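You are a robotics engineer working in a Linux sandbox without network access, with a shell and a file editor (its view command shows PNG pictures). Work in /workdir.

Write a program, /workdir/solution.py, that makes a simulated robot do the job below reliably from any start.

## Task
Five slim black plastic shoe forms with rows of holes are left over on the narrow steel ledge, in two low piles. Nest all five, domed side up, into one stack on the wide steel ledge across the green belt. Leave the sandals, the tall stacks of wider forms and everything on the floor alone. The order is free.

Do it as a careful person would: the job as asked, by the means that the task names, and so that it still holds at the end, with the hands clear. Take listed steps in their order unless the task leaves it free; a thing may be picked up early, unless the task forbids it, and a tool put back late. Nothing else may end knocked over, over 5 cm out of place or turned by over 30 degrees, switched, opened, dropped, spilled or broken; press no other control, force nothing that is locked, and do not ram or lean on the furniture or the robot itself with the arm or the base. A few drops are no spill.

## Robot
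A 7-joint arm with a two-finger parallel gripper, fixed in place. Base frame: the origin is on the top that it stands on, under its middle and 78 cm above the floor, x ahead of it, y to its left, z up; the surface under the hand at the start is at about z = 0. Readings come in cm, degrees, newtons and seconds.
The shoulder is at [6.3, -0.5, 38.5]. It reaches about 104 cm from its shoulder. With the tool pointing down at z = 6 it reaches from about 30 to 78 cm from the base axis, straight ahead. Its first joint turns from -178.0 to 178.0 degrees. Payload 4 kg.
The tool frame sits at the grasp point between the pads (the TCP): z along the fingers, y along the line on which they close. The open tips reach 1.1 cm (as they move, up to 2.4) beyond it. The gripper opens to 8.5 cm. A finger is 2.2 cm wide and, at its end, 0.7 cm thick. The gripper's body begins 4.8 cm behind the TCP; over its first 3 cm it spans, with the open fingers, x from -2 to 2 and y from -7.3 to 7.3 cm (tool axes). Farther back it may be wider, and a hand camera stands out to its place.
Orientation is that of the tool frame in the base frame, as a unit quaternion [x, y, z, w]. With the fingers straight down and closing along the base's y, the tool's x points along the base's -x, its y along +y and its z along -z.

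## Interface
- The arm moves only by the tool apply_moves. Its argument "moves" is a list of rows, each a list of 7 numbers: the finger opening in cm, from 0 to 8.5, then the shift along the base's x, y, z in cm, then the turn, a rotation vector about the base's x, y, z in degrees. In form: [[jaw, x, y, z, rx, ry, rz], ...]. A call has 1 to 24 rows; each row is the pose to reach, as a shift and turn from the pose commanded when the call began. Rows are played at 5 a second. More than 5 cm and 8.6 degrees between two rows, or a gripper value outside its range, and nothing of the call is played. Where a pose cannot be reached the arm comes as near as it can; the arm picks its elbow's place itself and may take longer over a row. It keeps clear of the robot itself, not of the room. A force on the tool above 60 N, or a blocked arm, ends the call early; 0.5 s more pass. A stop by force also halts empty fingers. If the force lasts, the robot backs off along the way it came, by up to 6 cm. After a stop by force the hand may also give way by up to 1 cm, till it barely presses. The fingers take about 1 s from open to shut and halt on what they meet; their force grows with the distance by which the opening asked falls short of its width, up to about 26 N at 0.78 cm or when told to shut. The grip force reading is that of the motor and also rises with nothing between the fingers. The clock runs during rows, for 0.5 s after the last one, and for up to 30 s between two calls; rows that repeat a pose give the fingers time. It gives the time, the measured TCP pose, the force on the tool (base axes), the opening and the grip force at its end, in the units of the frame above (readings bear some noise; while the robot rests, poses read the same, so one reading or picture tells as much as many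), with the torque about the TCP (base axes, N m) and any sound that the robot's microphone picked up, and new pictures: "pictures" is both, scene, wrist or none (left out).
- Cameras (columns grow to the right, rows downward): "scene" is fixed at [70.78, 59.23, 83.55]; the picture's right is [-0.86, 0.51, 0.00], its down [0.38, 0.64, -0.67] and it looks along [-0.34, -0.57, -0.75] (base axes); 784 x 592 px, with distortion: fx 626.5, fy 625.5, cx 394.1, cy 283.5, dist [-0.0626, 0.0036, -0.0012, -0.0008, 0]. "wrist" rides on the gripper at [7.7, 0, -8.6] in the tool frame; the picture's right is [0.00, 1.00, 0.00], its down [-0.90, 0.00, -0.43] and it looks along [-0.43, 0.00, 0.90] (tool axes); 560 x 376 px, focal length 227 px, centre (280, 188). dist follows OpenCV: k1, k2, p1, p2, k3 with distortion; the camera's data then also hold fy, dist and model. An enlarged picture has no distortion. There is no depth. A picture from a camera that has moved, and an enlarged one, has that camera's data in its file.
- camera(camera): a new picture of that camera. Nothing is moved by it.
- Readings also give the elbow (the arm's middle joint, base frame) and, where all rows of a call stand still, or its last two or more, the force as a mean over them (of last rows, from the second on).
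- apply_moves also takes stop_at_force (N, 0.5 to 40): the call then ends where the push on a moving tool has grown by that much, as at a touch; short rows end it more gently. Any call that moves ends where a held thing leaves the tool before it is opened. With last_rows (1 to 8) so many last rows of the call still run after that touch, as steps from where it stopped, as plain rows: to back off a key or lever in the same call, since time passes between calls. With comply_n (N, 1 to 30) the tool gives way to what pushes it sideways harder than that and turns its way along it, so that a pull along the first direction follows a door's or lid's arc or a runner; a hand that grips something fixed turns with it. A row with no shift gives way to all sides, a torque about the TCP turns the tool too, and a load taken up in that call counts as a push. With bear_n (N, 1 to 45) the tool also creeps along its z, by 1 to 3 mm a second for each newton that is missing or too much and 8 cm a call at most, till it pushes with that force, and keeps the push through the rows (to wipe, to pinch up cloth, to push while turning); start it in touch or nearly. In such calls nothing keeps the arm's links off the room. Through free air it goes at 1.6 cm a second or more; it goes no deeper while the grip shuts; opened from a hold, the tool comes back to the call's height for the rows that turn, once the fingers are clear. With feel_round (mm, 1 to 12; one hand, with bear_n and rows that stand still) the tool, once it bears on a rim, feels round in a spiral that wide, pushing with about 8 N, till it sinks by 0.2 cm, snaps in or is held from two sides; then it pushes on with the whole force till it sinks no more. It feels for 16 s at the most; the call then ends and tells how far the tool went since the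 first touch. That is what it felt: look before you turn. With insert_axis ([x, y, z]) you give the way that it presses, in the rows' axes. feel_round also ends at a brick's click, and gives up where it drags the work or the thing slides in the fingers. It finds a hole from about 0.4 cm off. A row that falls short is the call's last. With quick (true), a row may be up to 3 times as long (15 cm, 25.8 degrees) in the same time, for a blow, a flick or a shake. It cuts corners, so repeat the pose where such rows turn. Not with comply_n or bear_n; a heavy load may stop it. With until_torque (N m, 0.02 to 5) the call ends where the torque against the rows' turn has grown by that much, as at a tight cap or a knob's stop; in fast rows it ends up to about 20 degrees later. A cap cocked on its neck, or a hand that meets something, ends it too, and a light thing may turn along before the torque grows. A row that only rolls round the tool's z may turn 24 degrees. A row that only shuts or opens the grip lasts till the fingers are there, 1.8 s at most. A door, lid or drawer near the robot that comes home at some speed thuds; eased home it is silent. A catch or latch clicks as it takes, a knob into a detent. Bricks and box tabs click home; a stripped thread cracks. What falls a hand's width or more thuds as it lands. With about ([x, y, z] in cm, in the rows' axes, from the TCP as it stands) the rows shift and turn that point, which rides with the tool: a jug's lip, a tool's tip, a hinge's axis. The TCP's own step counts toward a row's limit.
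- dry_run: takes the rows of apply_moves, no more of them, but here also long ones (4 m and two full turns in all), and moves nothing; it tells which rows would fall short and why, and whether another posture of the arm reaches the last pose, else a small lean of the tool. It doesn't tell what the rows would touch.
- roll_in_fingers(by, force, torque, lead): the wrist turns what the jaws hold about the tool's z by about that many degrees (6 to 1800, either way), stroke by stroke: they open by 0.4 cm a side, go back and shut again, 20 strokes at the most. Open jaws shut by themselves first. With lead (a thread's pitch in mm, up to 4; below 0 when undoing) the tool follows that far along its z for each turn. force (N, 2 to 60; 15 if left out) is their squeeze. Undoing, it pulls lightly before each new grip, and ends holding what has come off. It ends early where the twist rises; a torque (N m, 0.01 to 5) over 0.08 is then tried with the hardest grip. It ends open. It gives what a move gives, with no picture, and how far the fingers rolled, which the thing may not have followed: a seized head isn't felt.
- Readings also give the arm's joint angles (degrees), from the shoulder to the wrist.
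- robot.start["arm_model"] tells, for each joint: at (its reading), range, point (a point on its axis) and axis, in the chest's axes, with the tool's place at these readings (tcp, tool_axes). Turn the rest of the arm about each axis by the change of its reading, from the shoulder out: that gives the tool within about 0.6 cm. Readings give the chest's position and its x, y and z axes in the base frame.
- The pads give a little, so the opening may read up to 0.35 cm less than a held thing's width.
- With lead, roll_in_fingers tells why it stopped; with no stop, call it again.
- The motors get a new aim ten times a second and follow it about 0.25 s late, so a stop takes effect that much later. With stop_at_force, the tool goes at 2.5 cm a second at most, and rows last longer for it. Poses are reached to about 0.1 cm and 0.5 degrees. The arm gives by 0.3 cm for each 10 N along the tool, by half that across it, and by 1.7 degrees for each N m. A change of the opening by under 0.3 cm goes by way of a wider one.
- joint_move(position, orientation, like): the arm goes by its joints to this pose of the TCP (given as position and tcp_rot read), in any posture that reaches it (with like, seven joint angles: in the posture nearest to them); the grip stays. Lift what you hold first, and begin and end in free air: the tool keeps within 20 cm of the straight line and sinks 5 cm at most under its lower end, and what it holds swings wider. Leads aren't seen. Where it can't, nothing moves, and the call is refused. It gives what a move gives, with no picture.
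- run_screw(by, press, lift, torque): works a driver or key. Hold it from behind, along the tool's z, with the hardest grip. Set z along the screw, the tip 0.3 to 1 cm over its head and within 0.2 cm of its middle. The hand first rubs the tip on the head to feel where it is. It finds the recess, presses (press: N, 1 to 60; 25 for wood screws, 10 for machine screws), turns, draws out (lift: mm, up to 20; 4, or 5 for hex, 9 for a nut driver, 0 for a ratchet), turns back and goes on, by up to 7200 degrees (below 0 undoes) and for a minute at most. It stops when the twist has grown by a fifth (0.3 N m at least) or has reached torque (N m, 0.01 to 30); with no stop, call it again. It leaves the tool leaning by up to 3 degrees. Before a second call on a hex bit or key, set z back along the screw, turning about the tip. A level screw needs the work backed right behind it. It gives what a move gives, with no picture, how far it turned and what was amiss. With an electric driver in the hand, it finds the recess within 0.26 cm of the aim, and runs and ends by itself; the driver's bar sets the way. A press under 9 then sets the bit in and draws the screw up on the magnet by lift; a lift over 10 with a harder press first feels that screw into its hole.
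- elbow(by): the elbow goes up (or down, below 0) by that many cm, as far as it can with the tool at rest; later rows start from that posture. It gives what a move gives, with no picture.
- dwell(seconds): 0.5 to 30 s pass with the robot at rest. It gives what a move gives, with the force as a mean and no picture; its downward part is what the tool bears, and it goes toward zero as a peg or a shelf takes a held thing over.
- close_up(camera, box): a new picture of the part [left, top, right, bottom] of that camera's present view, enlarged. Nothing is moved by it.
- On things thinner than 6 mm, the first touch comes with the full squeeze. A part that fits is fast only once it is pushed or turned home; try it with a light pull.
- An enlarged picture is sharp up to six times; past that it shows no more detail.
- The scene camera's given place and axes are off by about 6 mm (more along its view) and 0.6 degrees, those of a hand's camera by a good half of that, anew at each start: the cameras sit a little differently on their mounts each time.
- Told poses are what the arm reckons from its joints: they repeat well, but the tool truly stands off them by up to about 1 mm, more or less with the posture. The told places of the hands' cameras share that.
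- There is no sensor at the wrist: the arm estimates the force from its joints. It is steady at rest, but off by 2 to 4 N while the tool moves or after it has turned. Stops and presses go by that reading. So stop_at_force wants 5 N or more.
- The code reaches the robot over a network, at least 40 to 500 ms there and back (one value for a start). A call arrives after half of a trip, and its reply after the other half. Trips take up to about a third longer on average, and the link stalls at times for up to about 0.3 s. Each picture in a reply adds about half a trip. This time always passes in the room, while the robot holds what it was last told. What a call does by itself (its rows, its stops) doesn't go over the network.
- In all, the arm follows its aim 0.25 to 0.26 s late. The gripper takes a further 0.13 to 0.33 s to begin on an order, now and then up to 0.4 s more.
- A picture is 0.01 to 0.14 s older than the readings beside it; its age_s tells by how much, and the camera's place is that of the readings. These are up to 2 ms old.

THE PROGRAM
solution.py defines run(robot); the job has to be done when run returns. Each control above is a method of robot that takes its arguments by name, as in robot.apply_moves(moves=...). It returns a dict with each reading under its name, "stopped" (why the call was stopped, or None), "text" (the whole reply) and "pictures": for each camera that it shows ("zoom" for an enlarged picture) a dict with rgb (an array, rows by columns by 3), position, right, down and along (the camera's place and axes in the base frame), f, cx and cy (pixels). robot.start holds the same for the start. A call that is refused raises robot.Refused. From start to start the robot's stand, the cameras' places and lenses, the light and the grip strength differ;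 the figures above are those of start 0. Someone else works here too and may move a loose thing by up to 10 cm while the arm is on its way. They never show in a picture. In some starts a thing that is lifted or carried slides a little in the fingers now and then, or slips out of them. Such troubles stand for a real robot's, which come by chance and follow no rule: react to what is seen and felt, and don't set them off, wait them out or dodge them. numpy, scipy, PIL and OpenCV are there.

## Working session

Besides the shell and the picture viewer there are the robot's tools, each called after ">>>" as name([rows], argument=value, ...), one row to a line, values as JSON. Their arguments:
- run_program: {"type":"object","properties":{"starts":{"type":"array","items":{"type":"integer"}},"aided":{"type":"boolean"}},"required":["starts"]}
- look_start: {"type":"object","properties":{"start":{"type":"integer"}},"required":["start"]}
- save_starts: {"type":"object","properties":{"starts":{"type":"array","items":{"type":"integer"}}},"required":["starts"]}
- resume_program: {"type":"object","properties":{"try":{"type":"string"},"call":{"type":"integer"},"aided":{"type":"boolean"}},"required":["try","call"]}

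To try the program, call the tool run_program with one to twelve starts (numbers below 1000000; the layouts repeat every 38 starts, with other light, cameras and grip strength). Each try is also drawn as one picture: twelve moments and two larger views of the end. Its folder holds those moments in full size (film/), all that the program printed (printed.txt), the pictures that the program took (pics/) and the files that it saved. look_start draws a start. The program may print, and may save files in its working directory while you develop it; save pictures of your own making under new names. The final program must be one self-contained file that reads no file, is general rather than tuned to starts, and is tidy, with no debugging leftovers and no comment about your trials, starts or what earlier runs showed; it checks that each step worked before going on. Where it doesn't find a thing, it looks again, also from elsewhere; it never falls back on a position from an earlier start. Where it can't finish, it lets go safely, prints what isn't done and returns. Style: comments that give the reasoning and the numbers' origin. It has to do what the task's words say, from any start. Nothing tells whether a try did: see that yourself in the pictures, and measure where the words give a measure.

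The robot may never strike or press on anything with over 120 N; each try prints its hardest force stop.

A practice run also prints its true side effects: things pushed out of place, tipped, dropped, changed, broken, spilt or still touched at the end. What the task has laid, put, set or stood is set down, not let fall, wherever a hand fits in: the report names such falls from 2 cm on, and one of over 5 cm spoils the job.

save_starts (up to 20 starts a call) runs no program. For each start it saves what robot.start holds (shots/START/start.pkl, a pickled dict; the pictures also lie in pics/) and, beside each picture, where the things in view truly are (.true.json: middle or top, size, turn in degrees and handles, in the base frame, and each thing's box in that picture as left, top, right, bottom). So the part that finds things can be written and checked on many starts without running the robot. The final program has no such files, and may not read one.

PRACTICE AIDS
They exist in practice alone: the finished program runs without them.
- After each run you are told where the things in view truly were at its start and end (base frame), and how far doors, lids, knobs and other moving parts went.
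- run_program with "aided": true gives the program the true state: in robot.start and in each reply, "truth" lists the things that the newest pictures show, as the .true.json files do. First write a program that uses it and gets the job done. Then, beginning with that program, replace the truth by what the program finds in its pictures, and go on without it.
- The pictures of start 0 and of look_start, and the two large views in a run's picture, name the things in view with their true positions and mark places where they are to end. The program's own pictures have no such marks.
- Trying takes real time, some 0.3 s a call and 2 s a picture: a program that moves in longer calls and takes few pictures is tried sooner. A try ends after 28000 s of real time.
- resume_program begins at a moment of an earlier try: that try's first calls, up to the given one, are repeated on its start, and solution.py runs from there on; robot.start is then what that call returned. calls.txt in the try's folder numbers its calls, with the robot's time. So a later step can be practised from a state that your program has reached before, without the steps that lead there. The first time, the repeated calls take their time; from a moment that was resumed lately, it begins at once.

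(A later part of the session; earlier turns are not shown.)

```bash
cd /workdir; cat dev/parts/p4.py dev/parts/p5.py
```

```text
# ---------------------------------------------------------------- the arm

SHOULDER = np.r_[AXIS, 38.5]
WRIST = 30.95               # from the wrist's centre to the TCP, by the arm's model
REACH = 72.0                # from the shoulder to the wrist's centre, with the elbow still a little bent
CAMERA = np.array([7.7, 0, -8.6])       # the hand camera's place in the tool frame
CAMERA_TILT = 25.5          # it looks toward the fingers by this much
HIGH = 24.0                 # the empty hand travels at this height, well over the tall stacks (16 cm)
OPEN, SHUT = 8.5, 0.0
TOUCH = 6.0                 # the force reading errs by up to 4 N while the arm moves


def hand(heading, lean=(0, 0)):
    """Tool axes with the camera looking toward heading, and the fingers down but for a lean
    (a level vector, as long as its angle)."""
    return rotation([lean[1], -lean[0], 0]) @ rotation(heading * UP) @ np.diag([-1.0, 1, -1])


def heading_and_lean(axes):
    fingers = axes[:, 2]
    lean = np.degrees(np.arccos(np.clip(-fingers[2], -1, 1))) * unit(bearing(fingers))
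    return bearing(-(rotation([-lean[1], lean[0], 0]) @ axes)[:, 0]), lean


def in_reach(place, axes):
    return np.linalg.norm(place - WRIST * axes[:, 2] - SHOULDER) <= REACH


def leaned(pivot, place, axes):
    """A tool pose, leaned outward about a pivot as far as the arm's reach asks for."""
    for angle in np.arange(0, 60, 0.5):
        turn = rotation(angle * np.r_[unit(azimuth(pivot) - 90), 0])
        pose = pivot + turn @ (place - pivot), turn @ axes
        if in_reach(*pose):
            return pose
    raise Unfinished("a place is out of the arm's reach")


class Arm:
    """Moves to poses in the base frame; a pose is the TCP's place and the tool's axes."""

    def __init__(self, robot):
        self.robot, self.jaw = robot, OPEN
        self.take(robot.start)

    def take(self, reply):
        self.reply, self.width = reply, reply["gripper_width"]
        self.place = np.array(reply["position"], float)
        self.axes = Rotation.from_quat(reply["tcp_rot"]).as_matrix()

    def call(self, control, **arguments):
        try:
            self.take(getattr(self.robot, control)(**arguments))
        except self.robot.Refused as reason:
            raise Unfinished(f"the robot refused a move ({reason})") from None

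    @property
    def holding(self):
        # A form is over 4 cm wide wherever the fingers can hold it.
        return self.jaw == SHUT and self.width > 4 and "left the tool" not in (self.reply["stopped"] or "")

    def move(self, poses, step=4.0, picture=False, **options):
        """Go through the poses on straight lines. Tells whether it got there, with all it held."""
        rows, (place, axes) = [], (self.place, self.axes)
        for next_place, next_axes in poses:
            shift, turn = next_place - place, rotation_vector(next_axes @ axes.T)
            count = int(max(1, np.ceil(np.linalg.norm(shift) / step), np.ceil(np.linalg.norm(turn) / 7.5)))
            rows += [(place + shift * t, rotation(turn * t) @ axes) for t in np.arange(1, count + 1) / count]
            place, axes = next_place, next_axes
        if picture:
            rows.append(rows[-1])       # the arm lags, and a picture is older than its readings
        was_holding = self.holding
        while rows:
            # Each call's turns stay under 180 degrees, so their rotation vectors don't flip.
            part, rows = rows[:22], rows[22:]
            moves = [[self.jaw, *(place - self.place), *rotation_vector(axes @ self.axes.T)] for place, axes in part]
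            if picture and not rows:
                options["pictures"] = "wrist"
            self.call("apply_moves", moves=np.round(moves, 3).tolist(), **options)
            short = np.linalg.norm(self.place - part[-1][0]) > 0.9
            if short or self.reply["stopped"] or (was_holding and not self.holding):
                return False
        return True

    def rise(self, height):
        return self.move([(self.place + height * UP, self.axes)])

    def feel(self, place, step=0.3):
        """Go slowly toward a place, up to the first touch. Tells whether there was one."""
        return not self.move([(place, self.axes)], step, stop_at_force=TOUCH)

    def fingers(self, jaw):
        self.jaw = jaw
        self.call("apply_moves", moves=[[jaw, 0, 0, 0, 0, 0, 0]] * 3)

    def wrist_turn(self, place, axes):
        """By how much the heading has to change, the way round that spares the last joint its
        end stop. That joint reads about 180 + heading - azimuth."""
        swing = wrap(azimuth(place - WRIST * axes[:, 2]) - azimuth(self.place - WRIST * self.axes[:, 2]))
        joint = self.reply["joint angles"][6]
        turn = heading_and_lean(axes)[0] - heading_and_lean(self.axes)[0]
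        return wrap(joint + turn - swing) - joint + swing

    def travel(self, place, axes, picture=False):
        """Take the empty hand to a pose: up, round the arm's axis above all things, and down."""
        turn = self.wrist_turn(place, axes)
        poses = []
        if apart(place, self.place) > 7 or abs(turn) > 15:
            (heading, lean), end_lean = heading_and_lean(self.axes), heading_and_lean(axes)[1]
            first, last = (np.array([apart(p, AXIS), azimuth(p), max(p[2], HIGH)]) for p in (self.place, place))
            length = np.linalg.norm((last - first) * [1, np.radians(max(first[0], last[0])), 1])
            for t in np.linspace(0, 1, int(max(length / 3.7, np.hypot(turn, apart(lean, end_lean)) / 7)) + 2):
                radius, angle, z = first + (last - first) * t
                point = np.r_[AXIS + radius * unit(angle), z]
                poses.append(leaned(point, point, hand(heading + turn * t, lean + (end_lean - lean) * t)))
        if not self.move(poses + [(place, axes)], picture=picture):
            raise Unfinished("the arm didn't get where it was sent")

    def raise_elbow(self):
        """The elbow drifts sideways over many moves; up high it is clear of everything."""
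        out = unit(azimuth(self.place - WRIST * self.axes[:, 2]) + 90)
        if abs((np.array(self.reply["elbow"][:2]) - AXIS) @ out) > 12:
            self.call("elbow", by=15)


# ---------------------------------------------------------------- the job

# The grip, in the form's frame: at its widest part, with the finger tips just under its rim.
# Lower forms stay behind then, and the pads press on the rim, not on the sloping wall.
GRIP = np.array([0, -1.8, 1.3])
RIM_WIDTH = 7.4
ASTRIDE = 2.5               # at this opening the finger tips sit on both sides of a dome's ridge
WEDGED = 5.4                # and at this one halfway down its walls
STAND_OFF = 9.5             # this far back from a grip, the open tips are higher than a sandal
# The azimuths of a first look over the bench, and those of a second one from between them.
SWEEPS = np.linspace(50, -50, 5), np.linspace(-37.5, 37.5, 4)


def finger_tips(opening):
    """The tips' inner corners in the tool frame; they reach 1.1 cm when open and 2.4 cm when shut."""
    return np.array(tool_box((-1.1, 1.1), (-opening / 2, opening / 2), (2.4 - 1.3 * (opening / OPEN) ** 2,)))


def grip_pose(pile):
    """The tool pose that takes a pile's top form: the fingers close across it, and come from
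    as nearly above as the arm's reach allows. None if that would be over 35 degrees off."""
    place = pile.place + pile.axes @ (GRIP + pile.rise * UP)
    choices = pile.axes @ hand(90) @ rotation(np.arange(-70, 71)[:, None] * [0, 1, 0])
    for axes in sorted(choices[choices[:, 2, 2] < -np.cos(np.radians(35))], key=lambda axes: axes[2, 2]):
        raised = place - UP * min((place + finger_tips(RIM_WIDTH) @ axes.T)[:, 2].min(), 0)
        if in_reach(raised, axes) and in_reach(raised - STAND_OFF * axes[:, 2], axes):
            return raised, axes
    return None


def dome_pose(pile):
    """The tool pose with the finger tips on the middle of a pile's dome."""
    top = pile.middle + (1.2 + pile.rise / 2) * UP       # the ridge runs 1.2 cm over a form's middle
    return leaned(top, top + finger_tips(ASTRIDE)[0, 2] * UP, hand(pile.heading))


def pose_with(held, form):
    """The tool pose that puts a held form (given in the tool frame) at a pose."""
    axes = form.axes @ held.axes.T
    return form.place - axes @ held.place, axes


class Job:
    def __init__(self, robot):
        self.arm = Arm(robot)
        self.mount, self.calibrated = np.zeros(6), False
        self.piles = []         # all forms that are known and not in the hand
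        self.bench = None
        self.given_up = []      # places of forms that the hand can't get at
        self.doubts = 0         # how often in a row a picture spoke against nesting

    # ------------------------------------------------------------ what is where

    def swap(self, old, new):
        self.piles = self.besides(old) + ([new] if new else [])
        return new

    def besides(self, pile):
        return [other for other in self.piles if other is not pile]

    @property
    def stack(self):
        return max(filter(self.bench.suits_stack, self.piles), default=None,
                   key=lambda pile: (pile.count, self.bench.wide[cell_of(pile.place)]))

    @property
    def done(self):
        return len(self.piles) == 1 and not self.missing and self.bench.wide[cell_of(self.piles[0].points())].min() > 0

    @property
    def missing(self):
        return FORMS - sum(pile.count for pile in self.piles)

    @property
    def tidy(self):
        return all(pile.stands for pile in self.piles)

    @property
    def rim_held(self):
        # A form that has slid down is held by its narrower dome; the pads give by up to 0.35 cm.
        return self.arm.holding and self.arm.width > RIM_WIDTH - 0.5

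    def grippable(self, pile):
        """Whether the open hand reaches a pile and fits round it. One that lies askew is higher than its neighbours."""
        room = self.bench.room(self.besides(pile) if pile.stands else [])
        return room[cell_of(pile.middle)] >= OPEN_RADIUS and grip_pose(pile) is not None

    def in_hand(self, held):
        return Pile(self.arm.place + self.arm.axes @ held.place, self.arm.axes @ held.axes)

    # ------------------------------------------------------------ looking

    def look(self, place, axes):
        self.arm.travel(place, axes, picture=True)
        return View(self.arm.reply, self.mount)

    def look_at(self, target, distance, side=180, slant=10):
        """Look at a place with the camera that far from it and slanting by that much, toward
        the bearing that is side degrees round from the outward one."""
        target = np.r_[target[:2], 2.0]
        heading = azimuth(target) + side
        axes = hand(heading, (slant - CAMERA_TILT) * unit(heading))
        sight = np.r_[np.sin(np.radians(slant)) * unit(heading), -np.cos(np.radians(slant))]
        place, axes = leaned(target, target - distance * sight - axes @ CAMERA, axes)
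        place[2] = max(place[2], HIGH - 2)
        return self.look(*leaned(place, place, axes))

    def look_round(self, target):
        """Three views of a place: slanting from its right, from above, and slanting from its left."""
        return [self.look_at(target, 32, side, slant) for side, slant in ((90, 40), (180, 10), (270, 40))]

    def sweep(self, azimuths):
        """Views from high up, in turn from nearer and from farther out."""
        rings = ((50, 15), (66, 25))
        return [self.look(np.r_[AXIS + radius * unit(angle), 48], hand(angle + 180, lean * unit(angle)))
                for k, angle in enumerate(azimuths) for radius, lean in [rings[k % 2]]]

    def survey(self):
        """Map the bench, find the piles, and choose the stack's place."""
        side = np.sign(azimuth(self.arm.place)) or 1
        views = self.sweep(side * SWEEPS[0])
        self.bench = Bench(views)
        region = self.bench.ground & (self.bench.narrow > -3)
        found = find_piles(views, region, [])
        if len(found) < 2:
            views += self.sweep(side * SWEEPS[1])
            found = find_piles(views, region, [])
        # The second round is for what was unclear before the camera was calibrated.
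        for pile in found * 2:
            if not (self.tidy and any(apart(pile.place, other.place) < 5 for other in self.piles)):
                self.sort_out(pile.place)
        if not self.piles:
            raise Unfinished("no slim form is seen on the narrow ledge")
        for view in views:
            view.set_mount(self.mount)
        self.bench.update(views, self.piles)

    def calibrate(self, views, pile):
        """One pile seen from three sides tells how the camera sits on its mount."""
        mount = np.zeros(6)
        pile = count_by_sight(views, fit(views, count_by_sight(views, pile), UNCOUNTED, mount=mount))
        pile = fit(views, pile, STANDING, mount=mount, reach=0.6)
        # All three views have to agree, or the pile was hidden or moved between them.
        if support(pile, views=3) > NEAT:
            self.mount, self.calibrated = mount, True
        for view in views:
            view.set_mount(self.mount)

    def sort_out(self, place):
        """Find out anew what lies round a place."""
        views = self.look_round(place)
        old = [pile for pile in self.piles if apart(pile.place, place) < 14]
        self.piles = [pile for pile in self.piles if pile not in old]
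        region = (np.linalg.norm(CELLS[..., :2] - place[:2], axis=-1) < 18) & self.bench.ground
        # The newest picture comes first, in case something was moved meanwhile.
        guesses = find_piles(views[::-1], region, self.piles) + old
        for guess in guesses:
            if not self.calibrated:
                self.calibrate(views, guess)
            pile = count_by_sight(views, Pile.standing(guess.middle, guess.heading))
            if support(pile) > NEAT and all(apart(pile.place, other.place) > 5 for other in self.piles):
                self.piles.append(pile)
        spots = [guess.middle * [1, 1, 0] for guess in guesses if all(apart(guess.place, pile.place) > 2 for pile in self.piles)]
        for spot in spots + sorted(dark_spots(views[1], region), key=lambda spot: apart(spot, place))[:4]:
            if self.missing > 0:
                self.piles += explain(views, spot, self.piles)

    def account_for_all(self):
        """The forms don't add up. Count the piles by touch, then look over the bench from two sets
        of places, and at last closely at each dark thing near where the hand was at work."""
        last, spots = self.arm.place, []
        for pile in list(self.piles):
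            if pile in self.piles and not self.count_by_touch(pile):
                self.sort_out(pile.place)
        open_ground = self.bench.ground & (distance_to(self.bench.sandals) > 1) & (distance_to(self.bench.busy) > 2)
        for azimuths in SWEEPS:
            if self.missing > 0:
                views = self.sweep(azimuths)
                spots += [spot for view in views for spot in dark_spots(view, open_ground) if apart(spot, last) < 30]
                for pile in find_piles(views, self.bench.ground, self.piles):
                    self.sort_out(pile.place)
        tried = []
        for spot in sorted(spots, key=lambda spot: apart(spot, last)):
            if self.missing > 0 and all(apart(spot, other) > 10 for other in tried):
                tried.append(spot)
                self.sort_out(spot)

    def close_look(self, pile, freedom):
        """Look at a pile from just over it, till it is where the hand expects it.
        Returns it as seen, or None if it isn't there."""
        others = self.besides(pile)
        for _ in range(4):
            place, axes = dome_pose(pile)
            view = self.look(place - 5 * axes[:, 2], axes)
            seen = fit([view], pile, STANDING, others)
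            if support(seen) < SURE:
                seen = find_standing(view, pile.place, 12, pile.count, freedom)
                if support(seen) < SURE or any(apart(seen.place, other.place) < 5 for other in others):
                    return None
            if self.swap(pile, seen).offset_from(pile) < 0.7:
                return seen
            pile = seen
        return None

    # ------------------------------------------------------------ handling

    def touch(self, pile, opening=ASTRIDE):
        """Rest the finger tips astride a pile's dome. Returns the pile with the rise that their
        height tells, or None if they meet nothing."""
        arm = self.arm
        place, axes = dome_pose(pile)
        arm.fingers(opening)
        arm.move([(place + (FORMS * PITCH - pile.rise) * UP, axes)])
        if not arm.feel(place - (pile.rise + 1.0 + 0.3 * opening) * UP):
            return None
        x, y, z = ((arm.place + finger_tips(opening) @ arm.axes.T - pile.place) @ pile.axes).T
        return Pile(pile.place, pile.axes, (z - dome_height(x, y)).min())

    def lift_off(self):
        """Take the hand up and away from what it touches, and only then open it wide."""
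        arm = self.arm
        arm.move([(arm.place - 5 * arm.axes[:, 2], arm.axes)])
        arm.fingers(OPEN)

    def count_by_touch(self, pile):
        """A pile's height tells its count more surely than any picture. Returns it counted and
        seen once more, or None."""
        pile = self.close_look(pile, UNCOUNTED)
        if pile is None:
            return None
        felt = self.touch(pile)
        self.lift_off()
        if felt is None or felt.count > FORMS:
            return None
        return self.close_look(self.swap(pile, pile.with_count(felt.count)), STANDING)

    def slide(self, pile, shift):
        """Slide a pile over the bench by its dome, which takes less room and reach than a grip.
        Wedged between the tips it follows every way; where that doesn't fit, they press on its ridge."""
        arm = self.arm
        for opening in (WEDGED, ASTRIDE):
            felt = self.touch(pile, opening)
            if felt and (opening == ASTRIDE or arm.place[2] < dome_pose(pile)[0][2] - 0.7):
                arm.rise(-0.25)     # the arm gives by 0.3 cm for each 10 N
                end, axes = dome_pose(pile.shifted(shift))
                arm.move([(end + arm.place - dome_pose(pile)[0], axes)], step=0.7, stop_at_force=20)
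                break
            arm.rise(3)
        self.lift_off()

    def bring_out(self, pile):
        """Slide a pile that is hemmed in, or lies too far out for its heading, to where it can be gripped."""
        if pile.axes[2, 2] < 0.5:
            raise Unfinished("a form lies on its side or back")
        upright = Pile.standing(pile.middle, pile.heading, pile.count)
        for shift in self.bench.ways_out(upright, self.besides(pile)):
            # With 2 cm of reach to spare, since it won't follow the fingers exactly.
            if grip_pose(upright.shifted(shift + np.r_[2 * unit(azimuth(pile.place + shift)), 0])):
                self.slide(pile, shift)
                return self.sort_out(pile.place + shift / 2)
        raise Unfinished("a form lies where the hand can't grip it")

    def pick(self, pile):
        """Grip a pile's top form. Returns its pose in the tool frame, or None."""
        arm = self.arm
        place, axes = grip_pose(pile)
        arm.travel(place - STAND_OFF * axes[:, 2], axes)
        # Beside a form that lies askew the tips may come to rest on the one below, and grip it higher up.
        slack = 0.5 if pile.stands else 1.6
        if arm.feel(place, step=0.5):
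            if np.linalg.norm(arm.place - place) > slack:
                return None
            arm.rise(0.35)      # open tips reach 0.35 cm less far than gripping ones
        elif pile.count == 1 and pile.stands:
            arm.feel(place - 1.4 * UP, step=0.15)       # the belt lies lower than the ledges
            arm.rise(0.35)
        arm.fingers(SHUT)
        if not -slack < arm.width - RIM_WIDTH < 0.4:
            arm.fingers(OPEN)
            return None
        self.swap(pile, pile.with_count(pile.count - 1) if pile.count > 1 else None)
        offset = arm.axes.T @ (pile.place + pile.rise * pile.axes[:, 2] - arm.place)
        return Pile(offset * [1, 0, 1], arm.axes.T @ pile.axes)     # the fingers centre it

    def carry(self, held, goal):
        """Carry the held form to over a goal. On the way its toe points at the arm, so that it
        can be gripped again wherever it may come to lie."""
        arm, start = self.arm, self.in_hand(held)
        way = self.bench.route(start.place, goal.place, self.piles)
        first = arm.reply["joint angles"][6]
        first += wrap(start.heading - azimuth(start.place) - 180 - first)
        last = wrap(goal.heading - azimuth(goal.place) - 180)
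        run = np.linspace(0, 1, len(way))
        turning = min(25 / len(way), 0.5)       # each of the two turns takes 25 cm of the way
        sides = first * (1 - run / turning).clip(0) + last * (1 - (1 - run) / turning).clip(0)
        poses = [(arm.place + UP * max(way[0, 2] - start.points()[:, 2].min(), 0), arm.axes)]
        for k in [*range(2, len(way) - 1, 2), len(way) - 1]:
            form = Pile.standing(way[k], azimuth(way[k]) + 180 + sides[k]).shifted(way[k, 2] * UP)
            place, axes = leaned(form.place, *pose_with(held, form))
            lowest = (place + held.points() @ axes.T)[:, 2].min()
            poses.append((place + UP * (way[k, 2] - lowest), axes))
        return arm.move(poses, step=3)

    def lined_up(self, held, stack):
        """Whether the last picture shows the held form and the stack's toe where they should be."""
        view, expected = View(self.arm.reply, self.mount), self.in_hand(held)
        form = fit([view], expected, HELD, [stack], reach=1.0)
        seen = fit([view], stack, HELD * (STANDING > 0), [expected], reach=1.0)
        fine = (support(form) > 0.7 and form.offset_from(expected) < 0.9
                and support(seen, least=14) > 0.7 and apart(seen.place, stack.place) < 0.8)
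        # After two fresh grips in vain it is the picture that is poor; the result is checked anyway.
        self.doubts = 0 if fine else self.doubts + 1
        return fine or self.doubts > 2

    def nest(self, held, stack):
        """Bring the held form over the stack from its toe, open rear first: that way it passes
        2 cm over its seat and needn't be lifted over the dome. Tells whether it bears on the stack."""
        arm = self.arm

        def over(ahead, height=2):
            return pose_with(held, stack.shifted(stack.axes @ [0, ahead, stack.rise + PITCH + height]))

        # 10 cm ahead the two rims don't overlap yet, and the camera sees both.
        if self.rim_held and arm.move([over(AHEAD), over(10)], step=2, picture=True):
            if self.rim_held and self.lined_up(held, stack):
                # Just past the middle, the inside of its toe guides it down and closes up the play.
                if arm.move([over(-0.3)], step=2):
                    arm.feel(over(-0.3, 0)[0])
                return arm.holding
            arm.move([over(AHEAD)], step=2)
        return False

    def lower(self):
        """Lower the held form till it bears on something. Tells whether it is still held."""
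        self.arm.feel(self.arm.place * [1, 1, 0])
        return self.arm.holding

    def let_go(self):
        """Set down whatever is still held, and clear the hand without sweeping anything aside."""
        arm = self.arm
        if arm.holding:
            self.lower()
        arm.fingers(min(arm.width + 1.5, OPEN))
        self.lift_off()

    def fetch(self, pile, goal):
        """Get a pile's top form into the hand. Returns its pose there, or None after a step that
        makes the next try more likely to work."""
        # Things may have been moved: see the place where the way crosses the belt, and the pile's.
        way = self.bench.route(pile.place, goal.place, self.besides(pile))
        crossing = way[np.argmax(self.bench.belt[cell_of(way)])]
        views = [self.look_at(place, 45, slant=0) for place in (crossing, pile.place)]
        self.arm.raise_elbow()
        before = pile
        if pile.stands:
            pile = self.count_by_touch(pile)
            if pile is None:
                return self.sort_out(before.place)
        self.bench.update(views, self.piles + [before], slant=0.6)
        if not self.grippable(pile):
            return self.bring_out(pile)
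        held = self.pick(pile)
        if held is None:
            self.lift_off()
            self.sort_out(pile.place)
        return held

    def deliver(self, held, goal, stack):
        """Set the held form down on the stack or, without one, at the goal, and see what came of it."""
        arm = self.arm
        if self.carry(held, goal) and (self.nest(held, stack) if stack else self.lower()):
            arm.fingers(OPEN)
            self.lift_off()
            grown = self.swap(stack, stack.with_count(stack.count + 1) if stack else goal)
            seen = self.count_by_touch(grown)
            if seen and support(seen) > NEAT and seen.count == grown.count and self.calibrated:
                return
        else:
            self.let_go()
        self.sort_out(arm.place)

    def move_one(self, loose):
        """Take one of the loose forms toward the stack: any that lies askew, else the nearest."""
        stack = self.stack
        if stack:
            goal = Pile(stack.place + AHEAD * stack.axes[:, 1], stack.axes)
        else:
            goal = self.bench.bare_place(loose[0].place, [pile for pile in self.piles if pile.count > 1], True)
        total = self.bench.ways_from(goal.place, self.piles)[0]
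        # Sliding a pile out loosens it, so one that is hemmed in counts as 30 cm farther off for each form.
        pile = min(loose, key=lambda pile: (
            pile.stands, total[cell_of(pile.place)] + (0 if self.grippable(pile) else 30 * pile.count)))
        try:
            held = self.fetch(pile, goal)
        except Unfinished as reason:
            print("Left a form where it lies:", reason)
            self.given_up.append(pile.place)
            return self.let_go()
        if held:
            if self.bench.room(self.piles)[cell_of(goal.place)] < LOAD_RADIUS:
                goal, stack = self.bench.bare_place(self.arm.place, self.piles + [goal], False), None
            self.deliver(held, goal, stack)

    def work(self):
        self.survey()
        unfound = 0
        for _ in range(12 * FORMS):
            # A form that lies askew hides what is under it, so it is cleared away before any count.
            if self.missing not in (0, unfound) and self.tidy:
                self.account_for_all()
                unfound = self.missing
            stack = self.stack
            loose = [pile for pile in self.besides(stack) if all(apart(pile.place, place) > 4 for place in self.given_up)]
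            if self.done or not loose:
                break
            self.move_one(loose)
        if not self.done:
            raise Unfinished(f"{self.stack.count if self.stack else 0} of {FORMS} forms are nested on the wide ledge, "
                             f"and {max(self.missing, 0)} can't be found")


def run(robot):
    job = Job(robot)
    try:
        job.work()
        print("Done: five forms are nested on the wide ledge.")
    except Unfinished as reason:
        print("Not done:", reason)
    with suppress(Unfinished):
        job.let_go()
```

```bash
cd /workdir; cat dev/parts/p1.py dev/parts/p2.py
```

```text
"""Nest the five slim shoe forms into one stack on the wide steel ledge.

The hand camera first maps the belt, the two ledges and what stands on them. Forms are
found, counted and checked by fitting the outline of their known shape to the edges in
the pictures. They are carried one by one, low and round the sandals, so that one that
slips has a short fall onto flat ground, where it is found and picked up again.

Lengths are in cm, angles in degrees, forces in N, all in the base frame.
"""
from contextlib import suppress

import cv2
import numpy as np
from scipy import ndimage, sparse
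from scipy.sparse.csgraph import dijkstra
from scipy.spatial.transform import Rotation

FORMS = 5

# The form's shape, measured in pictures from all sides. Its frame lies in the plane of the
# rim, with y toward the toe and z toward the dome. Each row is a cross-section: y, half
# width at the rim, height of the dome, and the height at which the wall begins (the rear
# is open and overhangs).
SECTIONS = [(6.04, 0.34, 0.06, 0), (5.9, 0.89, 0.38, 0), (5.6, 1.45, 1.02, 0),
            (5.2, 1.92, 1.81, 0), (4.8, 2.2, 2.46, 0), (4.0, 2.73, 2.69, 0),
            (3.0, 3.1, 2.96, 0), (2.0, 3.38, 3.14, 0), (0.8, 3.55, 3.41, 0),
            (-0.5, 3.62, 3.61, 0), (-2.0, 3.69, 3.94, 0), (-3.42, 3.5, 4.16, 0),
            (-4.62, 3.38, 4.5, 2.21), (-6.07, 3.26, 4.64, 4.28)]
CURVE = 0.9, 0.36           # a wall runs as x / half width = (1 - (z / height) ** first) ** second
PITCH = 0.61                # what one more nested form adds to a pile's height
UP = np.array([0.0, 0.0, 1.0])


def form_shell():
    """Points on a form's outside."""
    points = []
    for y, half_width, top, low in SECTIONS:
        for z in low + (top - low) * np.array([0, 0.35, 0.6, 0.78, 0.9, 0.97, 1]):
            x = half_width * max(1 - (z / top) ** CURVE[0], 0) ** CURVE[1]
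            points += [(x, y, z), (-x, y, z)]
    return np.array(points)


SHELL = form_shell()


def dome_height(x, y):
    """The height of a form's outside over a place in its own frame."""
    along, half_widths, tops, _ = np.array(SECTIONS[::-1]).T
    out = (abs(x) / np.interp(y, along, half_widths)).clip(0, 1)
    return np.interp(y, along, tops) * (1 - out ** (1 / CURVE[1])) ** (1 / CURVE[0])


def wrap(angle):
    return (angle + 180.0) % 360.0 - 180.0


def unit(angle):
    return np.array([np.cos(np.radians(angle)), np.sin(np.radians(angle))])


def bearing(vector):
    return float(np.degrees(np.arctan2(vector[1], vector[0])))


def apart(a, b):
    """Distance of two places as seen from above."""
    return float(np.hypot(a[0] - b[0], a[1] - b[1]))


def rotation(vector):
    return Rotation.from_rotvec(vector, degrees=True).as_matrix()


def rotation_vector(matrix):
    return Rotation.from_matrix(matrix).as_rotvec(degrees=True)


class Pile:
    """One form or several nested ones: the lowest one's pose, and the top one's rise over it."""

    def __init__(self, place, axes, rise=0.0):
        self.place, self.axes, self.rise = np.array(place, float), axes, rise
        self.tally = None       # after a fit, for each view: outline samples on an edge, and in sight

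    @staticmethod
    def standing(place, heading, count=1):
        """A pile that stands domed side up, with its toe toward the heading."""
        return Pile([place[0], place[1], 0], rotation((heading - 90) * UP), (count - 1) * PITCH)

    @property
    def count(self):
        # Rounded up a little, as the belt lies 0.3 cm lower than the ledges.
        return max(1, int(self.rise / PITCH + 1.6))

    def with_count(self, count):
        """The same pile with that many forms."""
        return Pile(self.place, self.axes, (count - 1) * PITCH)

    def shifted(self, shift):
        return Pile(self.place + shift, self.axes, self.rise)

    def offset_from(self, other):
        """The farthest that any of its lowest form's points lies from the other's."""
        return np.linalg.norm(self.points() - other.points(), axis=1)[:len(SHELL)].max()

    @property
    def stands(self):
        return self.axes[2, 2] > 0.99999 and self.place[2] == 0

    @property
    def heading(self):
        return bearing(self.axes[:, 1])

    @property
    def middle(self):
        return self.place + self.axes[:, 2] * (self.rise + SECTIONS[-1][2]) / 2

    def points(self):
        """The lowest form's shell, then the top one's."""
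        return np.r_[SHELL, SHELL + self.rise * UP] @ self.axes.T + self.place


# ---------------------------------------------------------------- seeing

def tool_box(x, y, z):
    return [(a, b, c) for a in x for b in y for c in z]


# The open hand as the robot's data sheet gives it (tool frame): its body and two fingers.
OPEN_HAND = [tool_box((-2, 2), (-7.3, 7.3), (-7.8, -4.8))] + [
    tool_box((-1.1, 1.1), (4.25 * side, 5.2 * side), (1.1,))
    + tool_box((-1.5, 1.5), (3.0 * side, 7.3 * side), (-4.8,))
    + tool_box((-1.5, 1.5), (7.0 * side,), (-2.5,)) for side in (-1, 1)]


class View:
    """A picture of the hand camera, and where it was taken from."""

    def __init__(self, reply, mount):
        picture = reply["pictures"]["wrist"]
        self.rgb, self.focal = picture["rgb"], picture["f"]
        self.centre = np.array([picture["cx"], picture["cy"]]) - 0.5
        self.told_origin = np.array(picture["position"])
        self.told_axes = np.array([picture[name] for name in ("right", "down", "along")])
        self.tool = Rotation.from_quat(reply["tcp_rot"]).as_matrix()
        # Black is dark in every channel, while the belt and the sandals are not.
        self.value = cv2.GaussianBlur(self.rgb.max(axis=2).astype(np.float32), (0, 0), 0.6)
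        self.clear = np.zeros(self.value.shape, np.uint8)
        self.clear[3:-3, 3:-3] = 1
        self.set_mount(mount)
        for part in OPEN_HAND:
            hull = cv2.convexHull(self.project(part @ self.tool.T + reply["position"])[0]).round().astype(np.int32)
            cv2.fillConvexPoly(self.clear, hull, 0)
            cv2.polylines(self.clear, [hull], True, 0, thickness=20)

    def set_mount(self, mount):
        """Allow for the camera's shift and turn on its mount (six numbers, tool frame)."""
        self.origin = self.told_origin + self.tool @ mount[:3]
        self.axes = self.told_axes @ rotation(self.tool @ mount[3:]).T

    def project(self, points):
        """Pixels and depths of points; those behind the camera land far off the picture."""
        seen = (points - self.origin) @ self.axes.T
        depth = np.maximum(seen[..., 2], 0.5)
        return (seen[..., :2] / depth[..., None] * self.focal + self.centre).astype(np.float32), depth

    def covered_by(self, piles, pixels, margin):
        """Which pixels lie inside one of the piles' outlines, these being margin cm wider."""
        covered = np.zeros(pixels.shape[:-1], bool)
        for pile in piles:
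            own, depth = self.project(pile.points())
            corners = cv2.convexHull(own)[:, 0]
            normals = outward(np.roll(corners, -1, axis=0) - corners)
            outside = (pixels @ normals.T - (corners * normals).sum(axis=1)).max(axis=-1)
            covered |= outside < margin * self.focal / depth.mean()
        return covered

    def shows(self, pixels):
        return sample(self.clear, pixels, cv2.INTER_NEAREST) > 0

    def outline(self, pile, samples):
        """Even steps round a pile's outline: points, outward normals in the picture, and
        for each point how much it belongs to the top form."""
        points = np.c_[pile.points(), np.repeat([0, 1], len(SHELL))]
        pixels = self.project(points[:, :3])[0]
        ring = cv2.convexHull(pixels, returnPoints=False)[:, 0]
        ring = np.r_[ring, ring[0]]
        run = np.r_[0, np.cumsum(np.linalg.norm(np.diff(pixels[ring], axis=0), axis=1))]
        steps = (np.arange(samples) + 0.5) / samples * run[-1]
        on = np.stack([np.interp(steps, run, column) for column in points[ring].T], axis=1)
        normals = outward(np.diff(pixels[ring], axis=0)[np.searchsorted(run, steps) - 1])
        # Where the hull bridges the open rear, there is no edge.
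        x, y, z = ((on[:, :3] - pile.place) @ pile.axes).T
        real = (y > -3.3) | (z - on[:, 3] * pile.rise > dome_height(0.95 * x, y) - 1.5)
        return on[real, :3], normals[real], on[real, 3]


def outward(sides):
    """The unit normals of a convex hull's sides."""
    return sides[:, ::-1] * [1, -1] / np.maximum(np.linalg.norm(sides, axis=1, keepdims=True), 1e-6)


def sample(image, pixels, how=cv2.INTER_LINEAR):
    """An image's values at an array of (column, row) places; 0 outside."""
    grid = np.asarray(pixels, np.float32)
    values = cv2.remap(image, grid.reshape(len(grid), -1, 2), None, how)
    return values.reshape(grid.shape[:-1] + image.shape[2:])


def edge_offsets(view, pixels, normals, reach):
    """Along each normal, the offset (px) of the best step from dark to light, and its contrast."""
    steps = np.arange(-np.ceil(reach) - 3, np.ceil(reach) + 3.1, 0.5)
    profile = sample(view.value, pixels[:, None] + steps[:, None] * normals[:, None], cv2.INTER_CUBIC)
    slope = 2 * np.gradient(profile, axis=1)
    # The steel mirrors dark things as soft blurs; only what is sharper than 2 px counts.
    sharp = slope - ndimage.gaussian_filter1d(slope, 4, axis=1)
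    inner = np.roll(profile, 3, axis=1)
    peak = (slope >= np.roll(slope, 1, axis=1)) & (slope >= np.roll(slope, -1, axis=1))
    contrast = np.where(peak & (abs(steps) <= reach), sharp / (inner + 15), 0).clip(0)
    top = np.argmax(np.sqrt(contrast) * (1.3 - (steps / reach) ** 2).clip(0), axis=1).clip(1, len(steps) - 2)
    rows = np.arange(len(top))
    before, at, after = (slope[rows, top + k] for k in (-1, 0, 1))
    between = (0.5 * (before - after) / np.minimum(before - 2 * at + after, -1e-6)).clip(-0.5, 0.5)
    return steps[top] + 0.5 * between, contrast[rows, top]


# How far a fit may move each of its numbers (one standard deviation): shift along x, y, z,
# turn about x, y, z, and the rise of the top form.
UNCOUNTED = np.array([3, 3, 0, 0, 0, 30, 1.5])
STANDING = np.array([3, 3, 0, 0, 0, 30, 0])
LYING = np.array([3, 3, 3, 30, 30, 30, 0])
HELD = np.array([0.7, 0.7, 0.5, 6, 6, 2, 0])
# The camera sits about 0.3 cm and 0.35 degrees off its told place, says the data sheet.
MOUNT_PLAY = np.array([0.3, 0.3, 0.4, 0.35, 0.35, 0.35])
FAINT = 0.04                # least contrast of an edge; the picture's grain stays below it
SURE = 0.78                 # a wrong fit has under 0.7 of its outline on edges
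NEAT = 0.9                  # a right one about 0.97, and 0.8 if a pile's top form is 0.8 cm off


def fit(views, guess, freedom, others=(), mount=None, reach=1.2):
    """Move a pile till its outline lies on the edges in all views (Gauss-Newton steps, with
    a search that narrows from reach to 0.25 cm). Black on black shows no edge, so the parts
    that overlap the other piles are left out. A mount that is given is refined in place."""
    pile = Pile(guess.place, guess.axes, guess.rise)
    play = np.r_[freedom, MOUNT_PLAY if mount is not None else np.zeros(6)]
    moved = np.r_[np.zeros(7), mount if mount is not None else np.zeros(6)]
    for within in np.geomspace(reach, 0.25, 8):
        rows, misses, weights, tally = [], [], [], []
        for view in views:
            points, normals, upper = view.outline(pile, 80)
            pixels, depth = view.project(points)
            size = depth / view.focal
            offsets, contrast = edge_offsets(view, pixels, normals, max(within / size.mean(), 1.5))
            shown = view.shows(pixels) & ~view.covered_by(others, pixels, -0.05)
            # A point's shift along this vector moves its image along the normal.
            slant = (normals * (pixels - view.centre)).sum(axis=1) / view.focal
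            across = np.c_[normals, -slant] @ view.axes
            rows.append(np.c_[across, np.radians(np.cross(points - pile.place, across)),
                              upper * (across @ pile.axes[:, 2]), -across @ view.tool,
                              -np.radians(np.cross(points - view.origin, across)) @ view.tool])
            misses.append(offsets * size)
            weights.append(shown * (contrast > FAINT) * np.minimum(contrast / 0.2, 1))
            hits = shown & (contrast > FAINT) & (abs(offsets) < np.maximum(0.15 / size, 1))
            tally.append((hits.sum(), shown.sum()))
        rows, misses = np.concatenate(rows) * play, np.concatenate(misses)
        # Far misses are mostly other things' edges. Neighbouring samples err together, so
        # each counts as if it were 0.2 cm unsure.
        weights = np.concatenate(weights) / (1 + (3 * misses / within) ** 2) / 0.2 ** 2
        step = play * np.linalg.solve(rows.T * weights @ rows + np.eye(13),
                                      rows.T * weights @ misses - moved / np.maximum(play, 1e-9))
        moved += step
        pile = Pile(pile.place + step[:3], rotation(step[3:6]) @ pile.axes, max(pile.rise + step[6], 0))
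        if mount is not None:
            mount += step[7:]
            for view in views:
                view.set_mount(mount)
    pile.tally = np.array(tally)
    return pile


def support(*piles, views=2, least=32):
    """The share of fitted piles' joint outline that lies on edges, in the best few views: in
    another, something may stand in the way. Fewer than least samples in sight prove less."""
    hits, shown = sum(pile.tally for pile in piles).T
    return np.sort(hits / np.maximum(shown, least))[-views:].mean()


def search(view, shapes, radius, keep, others=()):
    """Slide the outlines of the given piles over the picture, up to radius from where they
    are, and return the few that match best, moved to their best places."""
    middle, depth = view.project(shapes[0].place)
    step = 0.35 * view.focal / depth        # the search runs on cells of 0.35 cm
    span, border = int(radius / 0.35), 40
    cells = np.arange(-span - border, span + border + 1)
    window = middle + step * np.stack(np.meshgrid(cells, cells), axis=-1)
    patch = sample(cv2.GaussianBlur(np.log(view.value + 15), (0, 0), 0.5 * step), window)
    usable = ndimage.binary_erosion(view.shows(window) & ~view.covered_by(others, window, 0.2))
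    down, right = (usable * slope for slope in np.gradient(patch))
    near = np.hypot(*np.meshgrid(cells, cells))[border:-border, border:-border] <= span
    found = []
    for shape in shapes:
        points, normals, _ = view.outline(shape, 32)
        spots = np.round((view.project(points)[0] - middle) / step).clip(-border, border).astype(int)
        score = 0
        for (column, row), normal in zip(spots + border, normals):
            part = np.s_[row:row + 2 * span + 1, column:column + 2 * span + 1]
            # Capped, so that a whole faint outline beats a short stretch of a strong edge.
            score = score + np.sqrt((normal[0] * right[part] + normal[1] * down[part]).clip(0, 0.3))
        row, column = np.unravel_index(np.argmax(score * near), near.shape)
        pixel = view.project(shape.place)[0] + step * (np.array([column, row]) - span)
        ray = np.r_[(pixel - view.centre) / view.focal, 1] @ view.axes
        place = view.origin + ray * (shape.place[2] - view.origin[2]) / ray[2]
        found.append((score[row, column], Pile(place, shape.axes, shape.rise)))
    return [pile for _, pile in sorted(found, key=lambda entry: -entry[0])[:keep]]


def all_headings(place, count):
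    return [Pile.standing(place, heading, count) for heading in range(0, 360, 10)]


def find_standing(view, place, radius, count, freedom):
    """The standing pile that fits best within radius of a place."""
    guesses = search(view, all_headings(place, count), radius, keep=6)
    return max((fit([view], guess, freedom) for guess in guesses), key=support)


def count_by_sight(views, pile, others=()):
    """A standing pile with the count that fits best; that takes views from its sides."""
    return max((fit(views, pile.with_count(count), STANDING, others) for count in range(1, FORMS + 1)),
               key=lambda pile: support(pile, views=3))


def explain(views, place, known):
    """What best explains the outline at a place where no neat pile stands: a pile that is hard to
    see, a form that leans or lies on its back, or a form that lies askew on a pile. The
    second view is the one from above. The freer a guess, the better it has to fit."""
    options = []
    for guess in search(views[1], all_headings(place, 2), 7, 4, known):
        pile = count_by_sight(views, guess, known)
        options.append((0, pile))
        for lift, roll in ((1, 0), (4, 180)):
            form = Pile(guess.place + lift * UP, guess.axes @ rotation([0, roll, 0]))
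            options.append((0.04, fit(views, fit(views, form, LYING, known, reach=2), LYING, known)))
        tops = search(views[1], all_headings(pile.place, 2), 10, 4, known + [pile])
        for top in tops + [pile.shifted(ahead * pile.axes[:, 1]) for ahead in (-1, 1)]:
            form, base = Pile(top.place + (pile.rise / 2 + 0.5) * UP, top.axes), pile.with_count(max(pile.count - 1, 1))
            form = fit(views, form, LYING, known + [base], reach=2)
            base = count_by_sight(views, base, known + [form])
            form = fit(views, form, LYING, known + [base])
            options.append((0.06, fit(views, base, STANDING, known + [form], reach=0.5), form))
    # Nothing sinks into the bench or floats higher than a sandal, and no pile is there twice.
    options = [(handicap, piles) for handicap, *piles in options
               if -0.8 < piles[-1].points()[:, 2].min() < 6 and support(*piles) > SURE
               and all(apart(pile.middle, other.middle) > 2 for pile in piles for other in known)]
    if not options:
        return []
    *below, form = max(options, key=lambda option: support(*option[1], views=3) - option[0])[1]
    level = max(round(form.place[2] / PITCH), 0)      # how many forms fit under it
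    # A form in line with the pile under it is nested; the open rear leaves it some play toward the toe.
    if below and level and form.offset_from(below[0].shifted(level * PITCH * UP)) < 0.8:
        return [below[0].with_count(max(level + 1, below[0].count))]
    # A level form stands on the bench or tops a pile. On the step between belt and ledge it tilts
    # by up to 5 degrees, and is gripped all the same.
    if form.axes[2, 2] > np.cos(np.radians(5.5)) and (level == 0 or not below):
        form = Pile.standing(form.place, form.heading, form.count + level)
    return below + [form]
```

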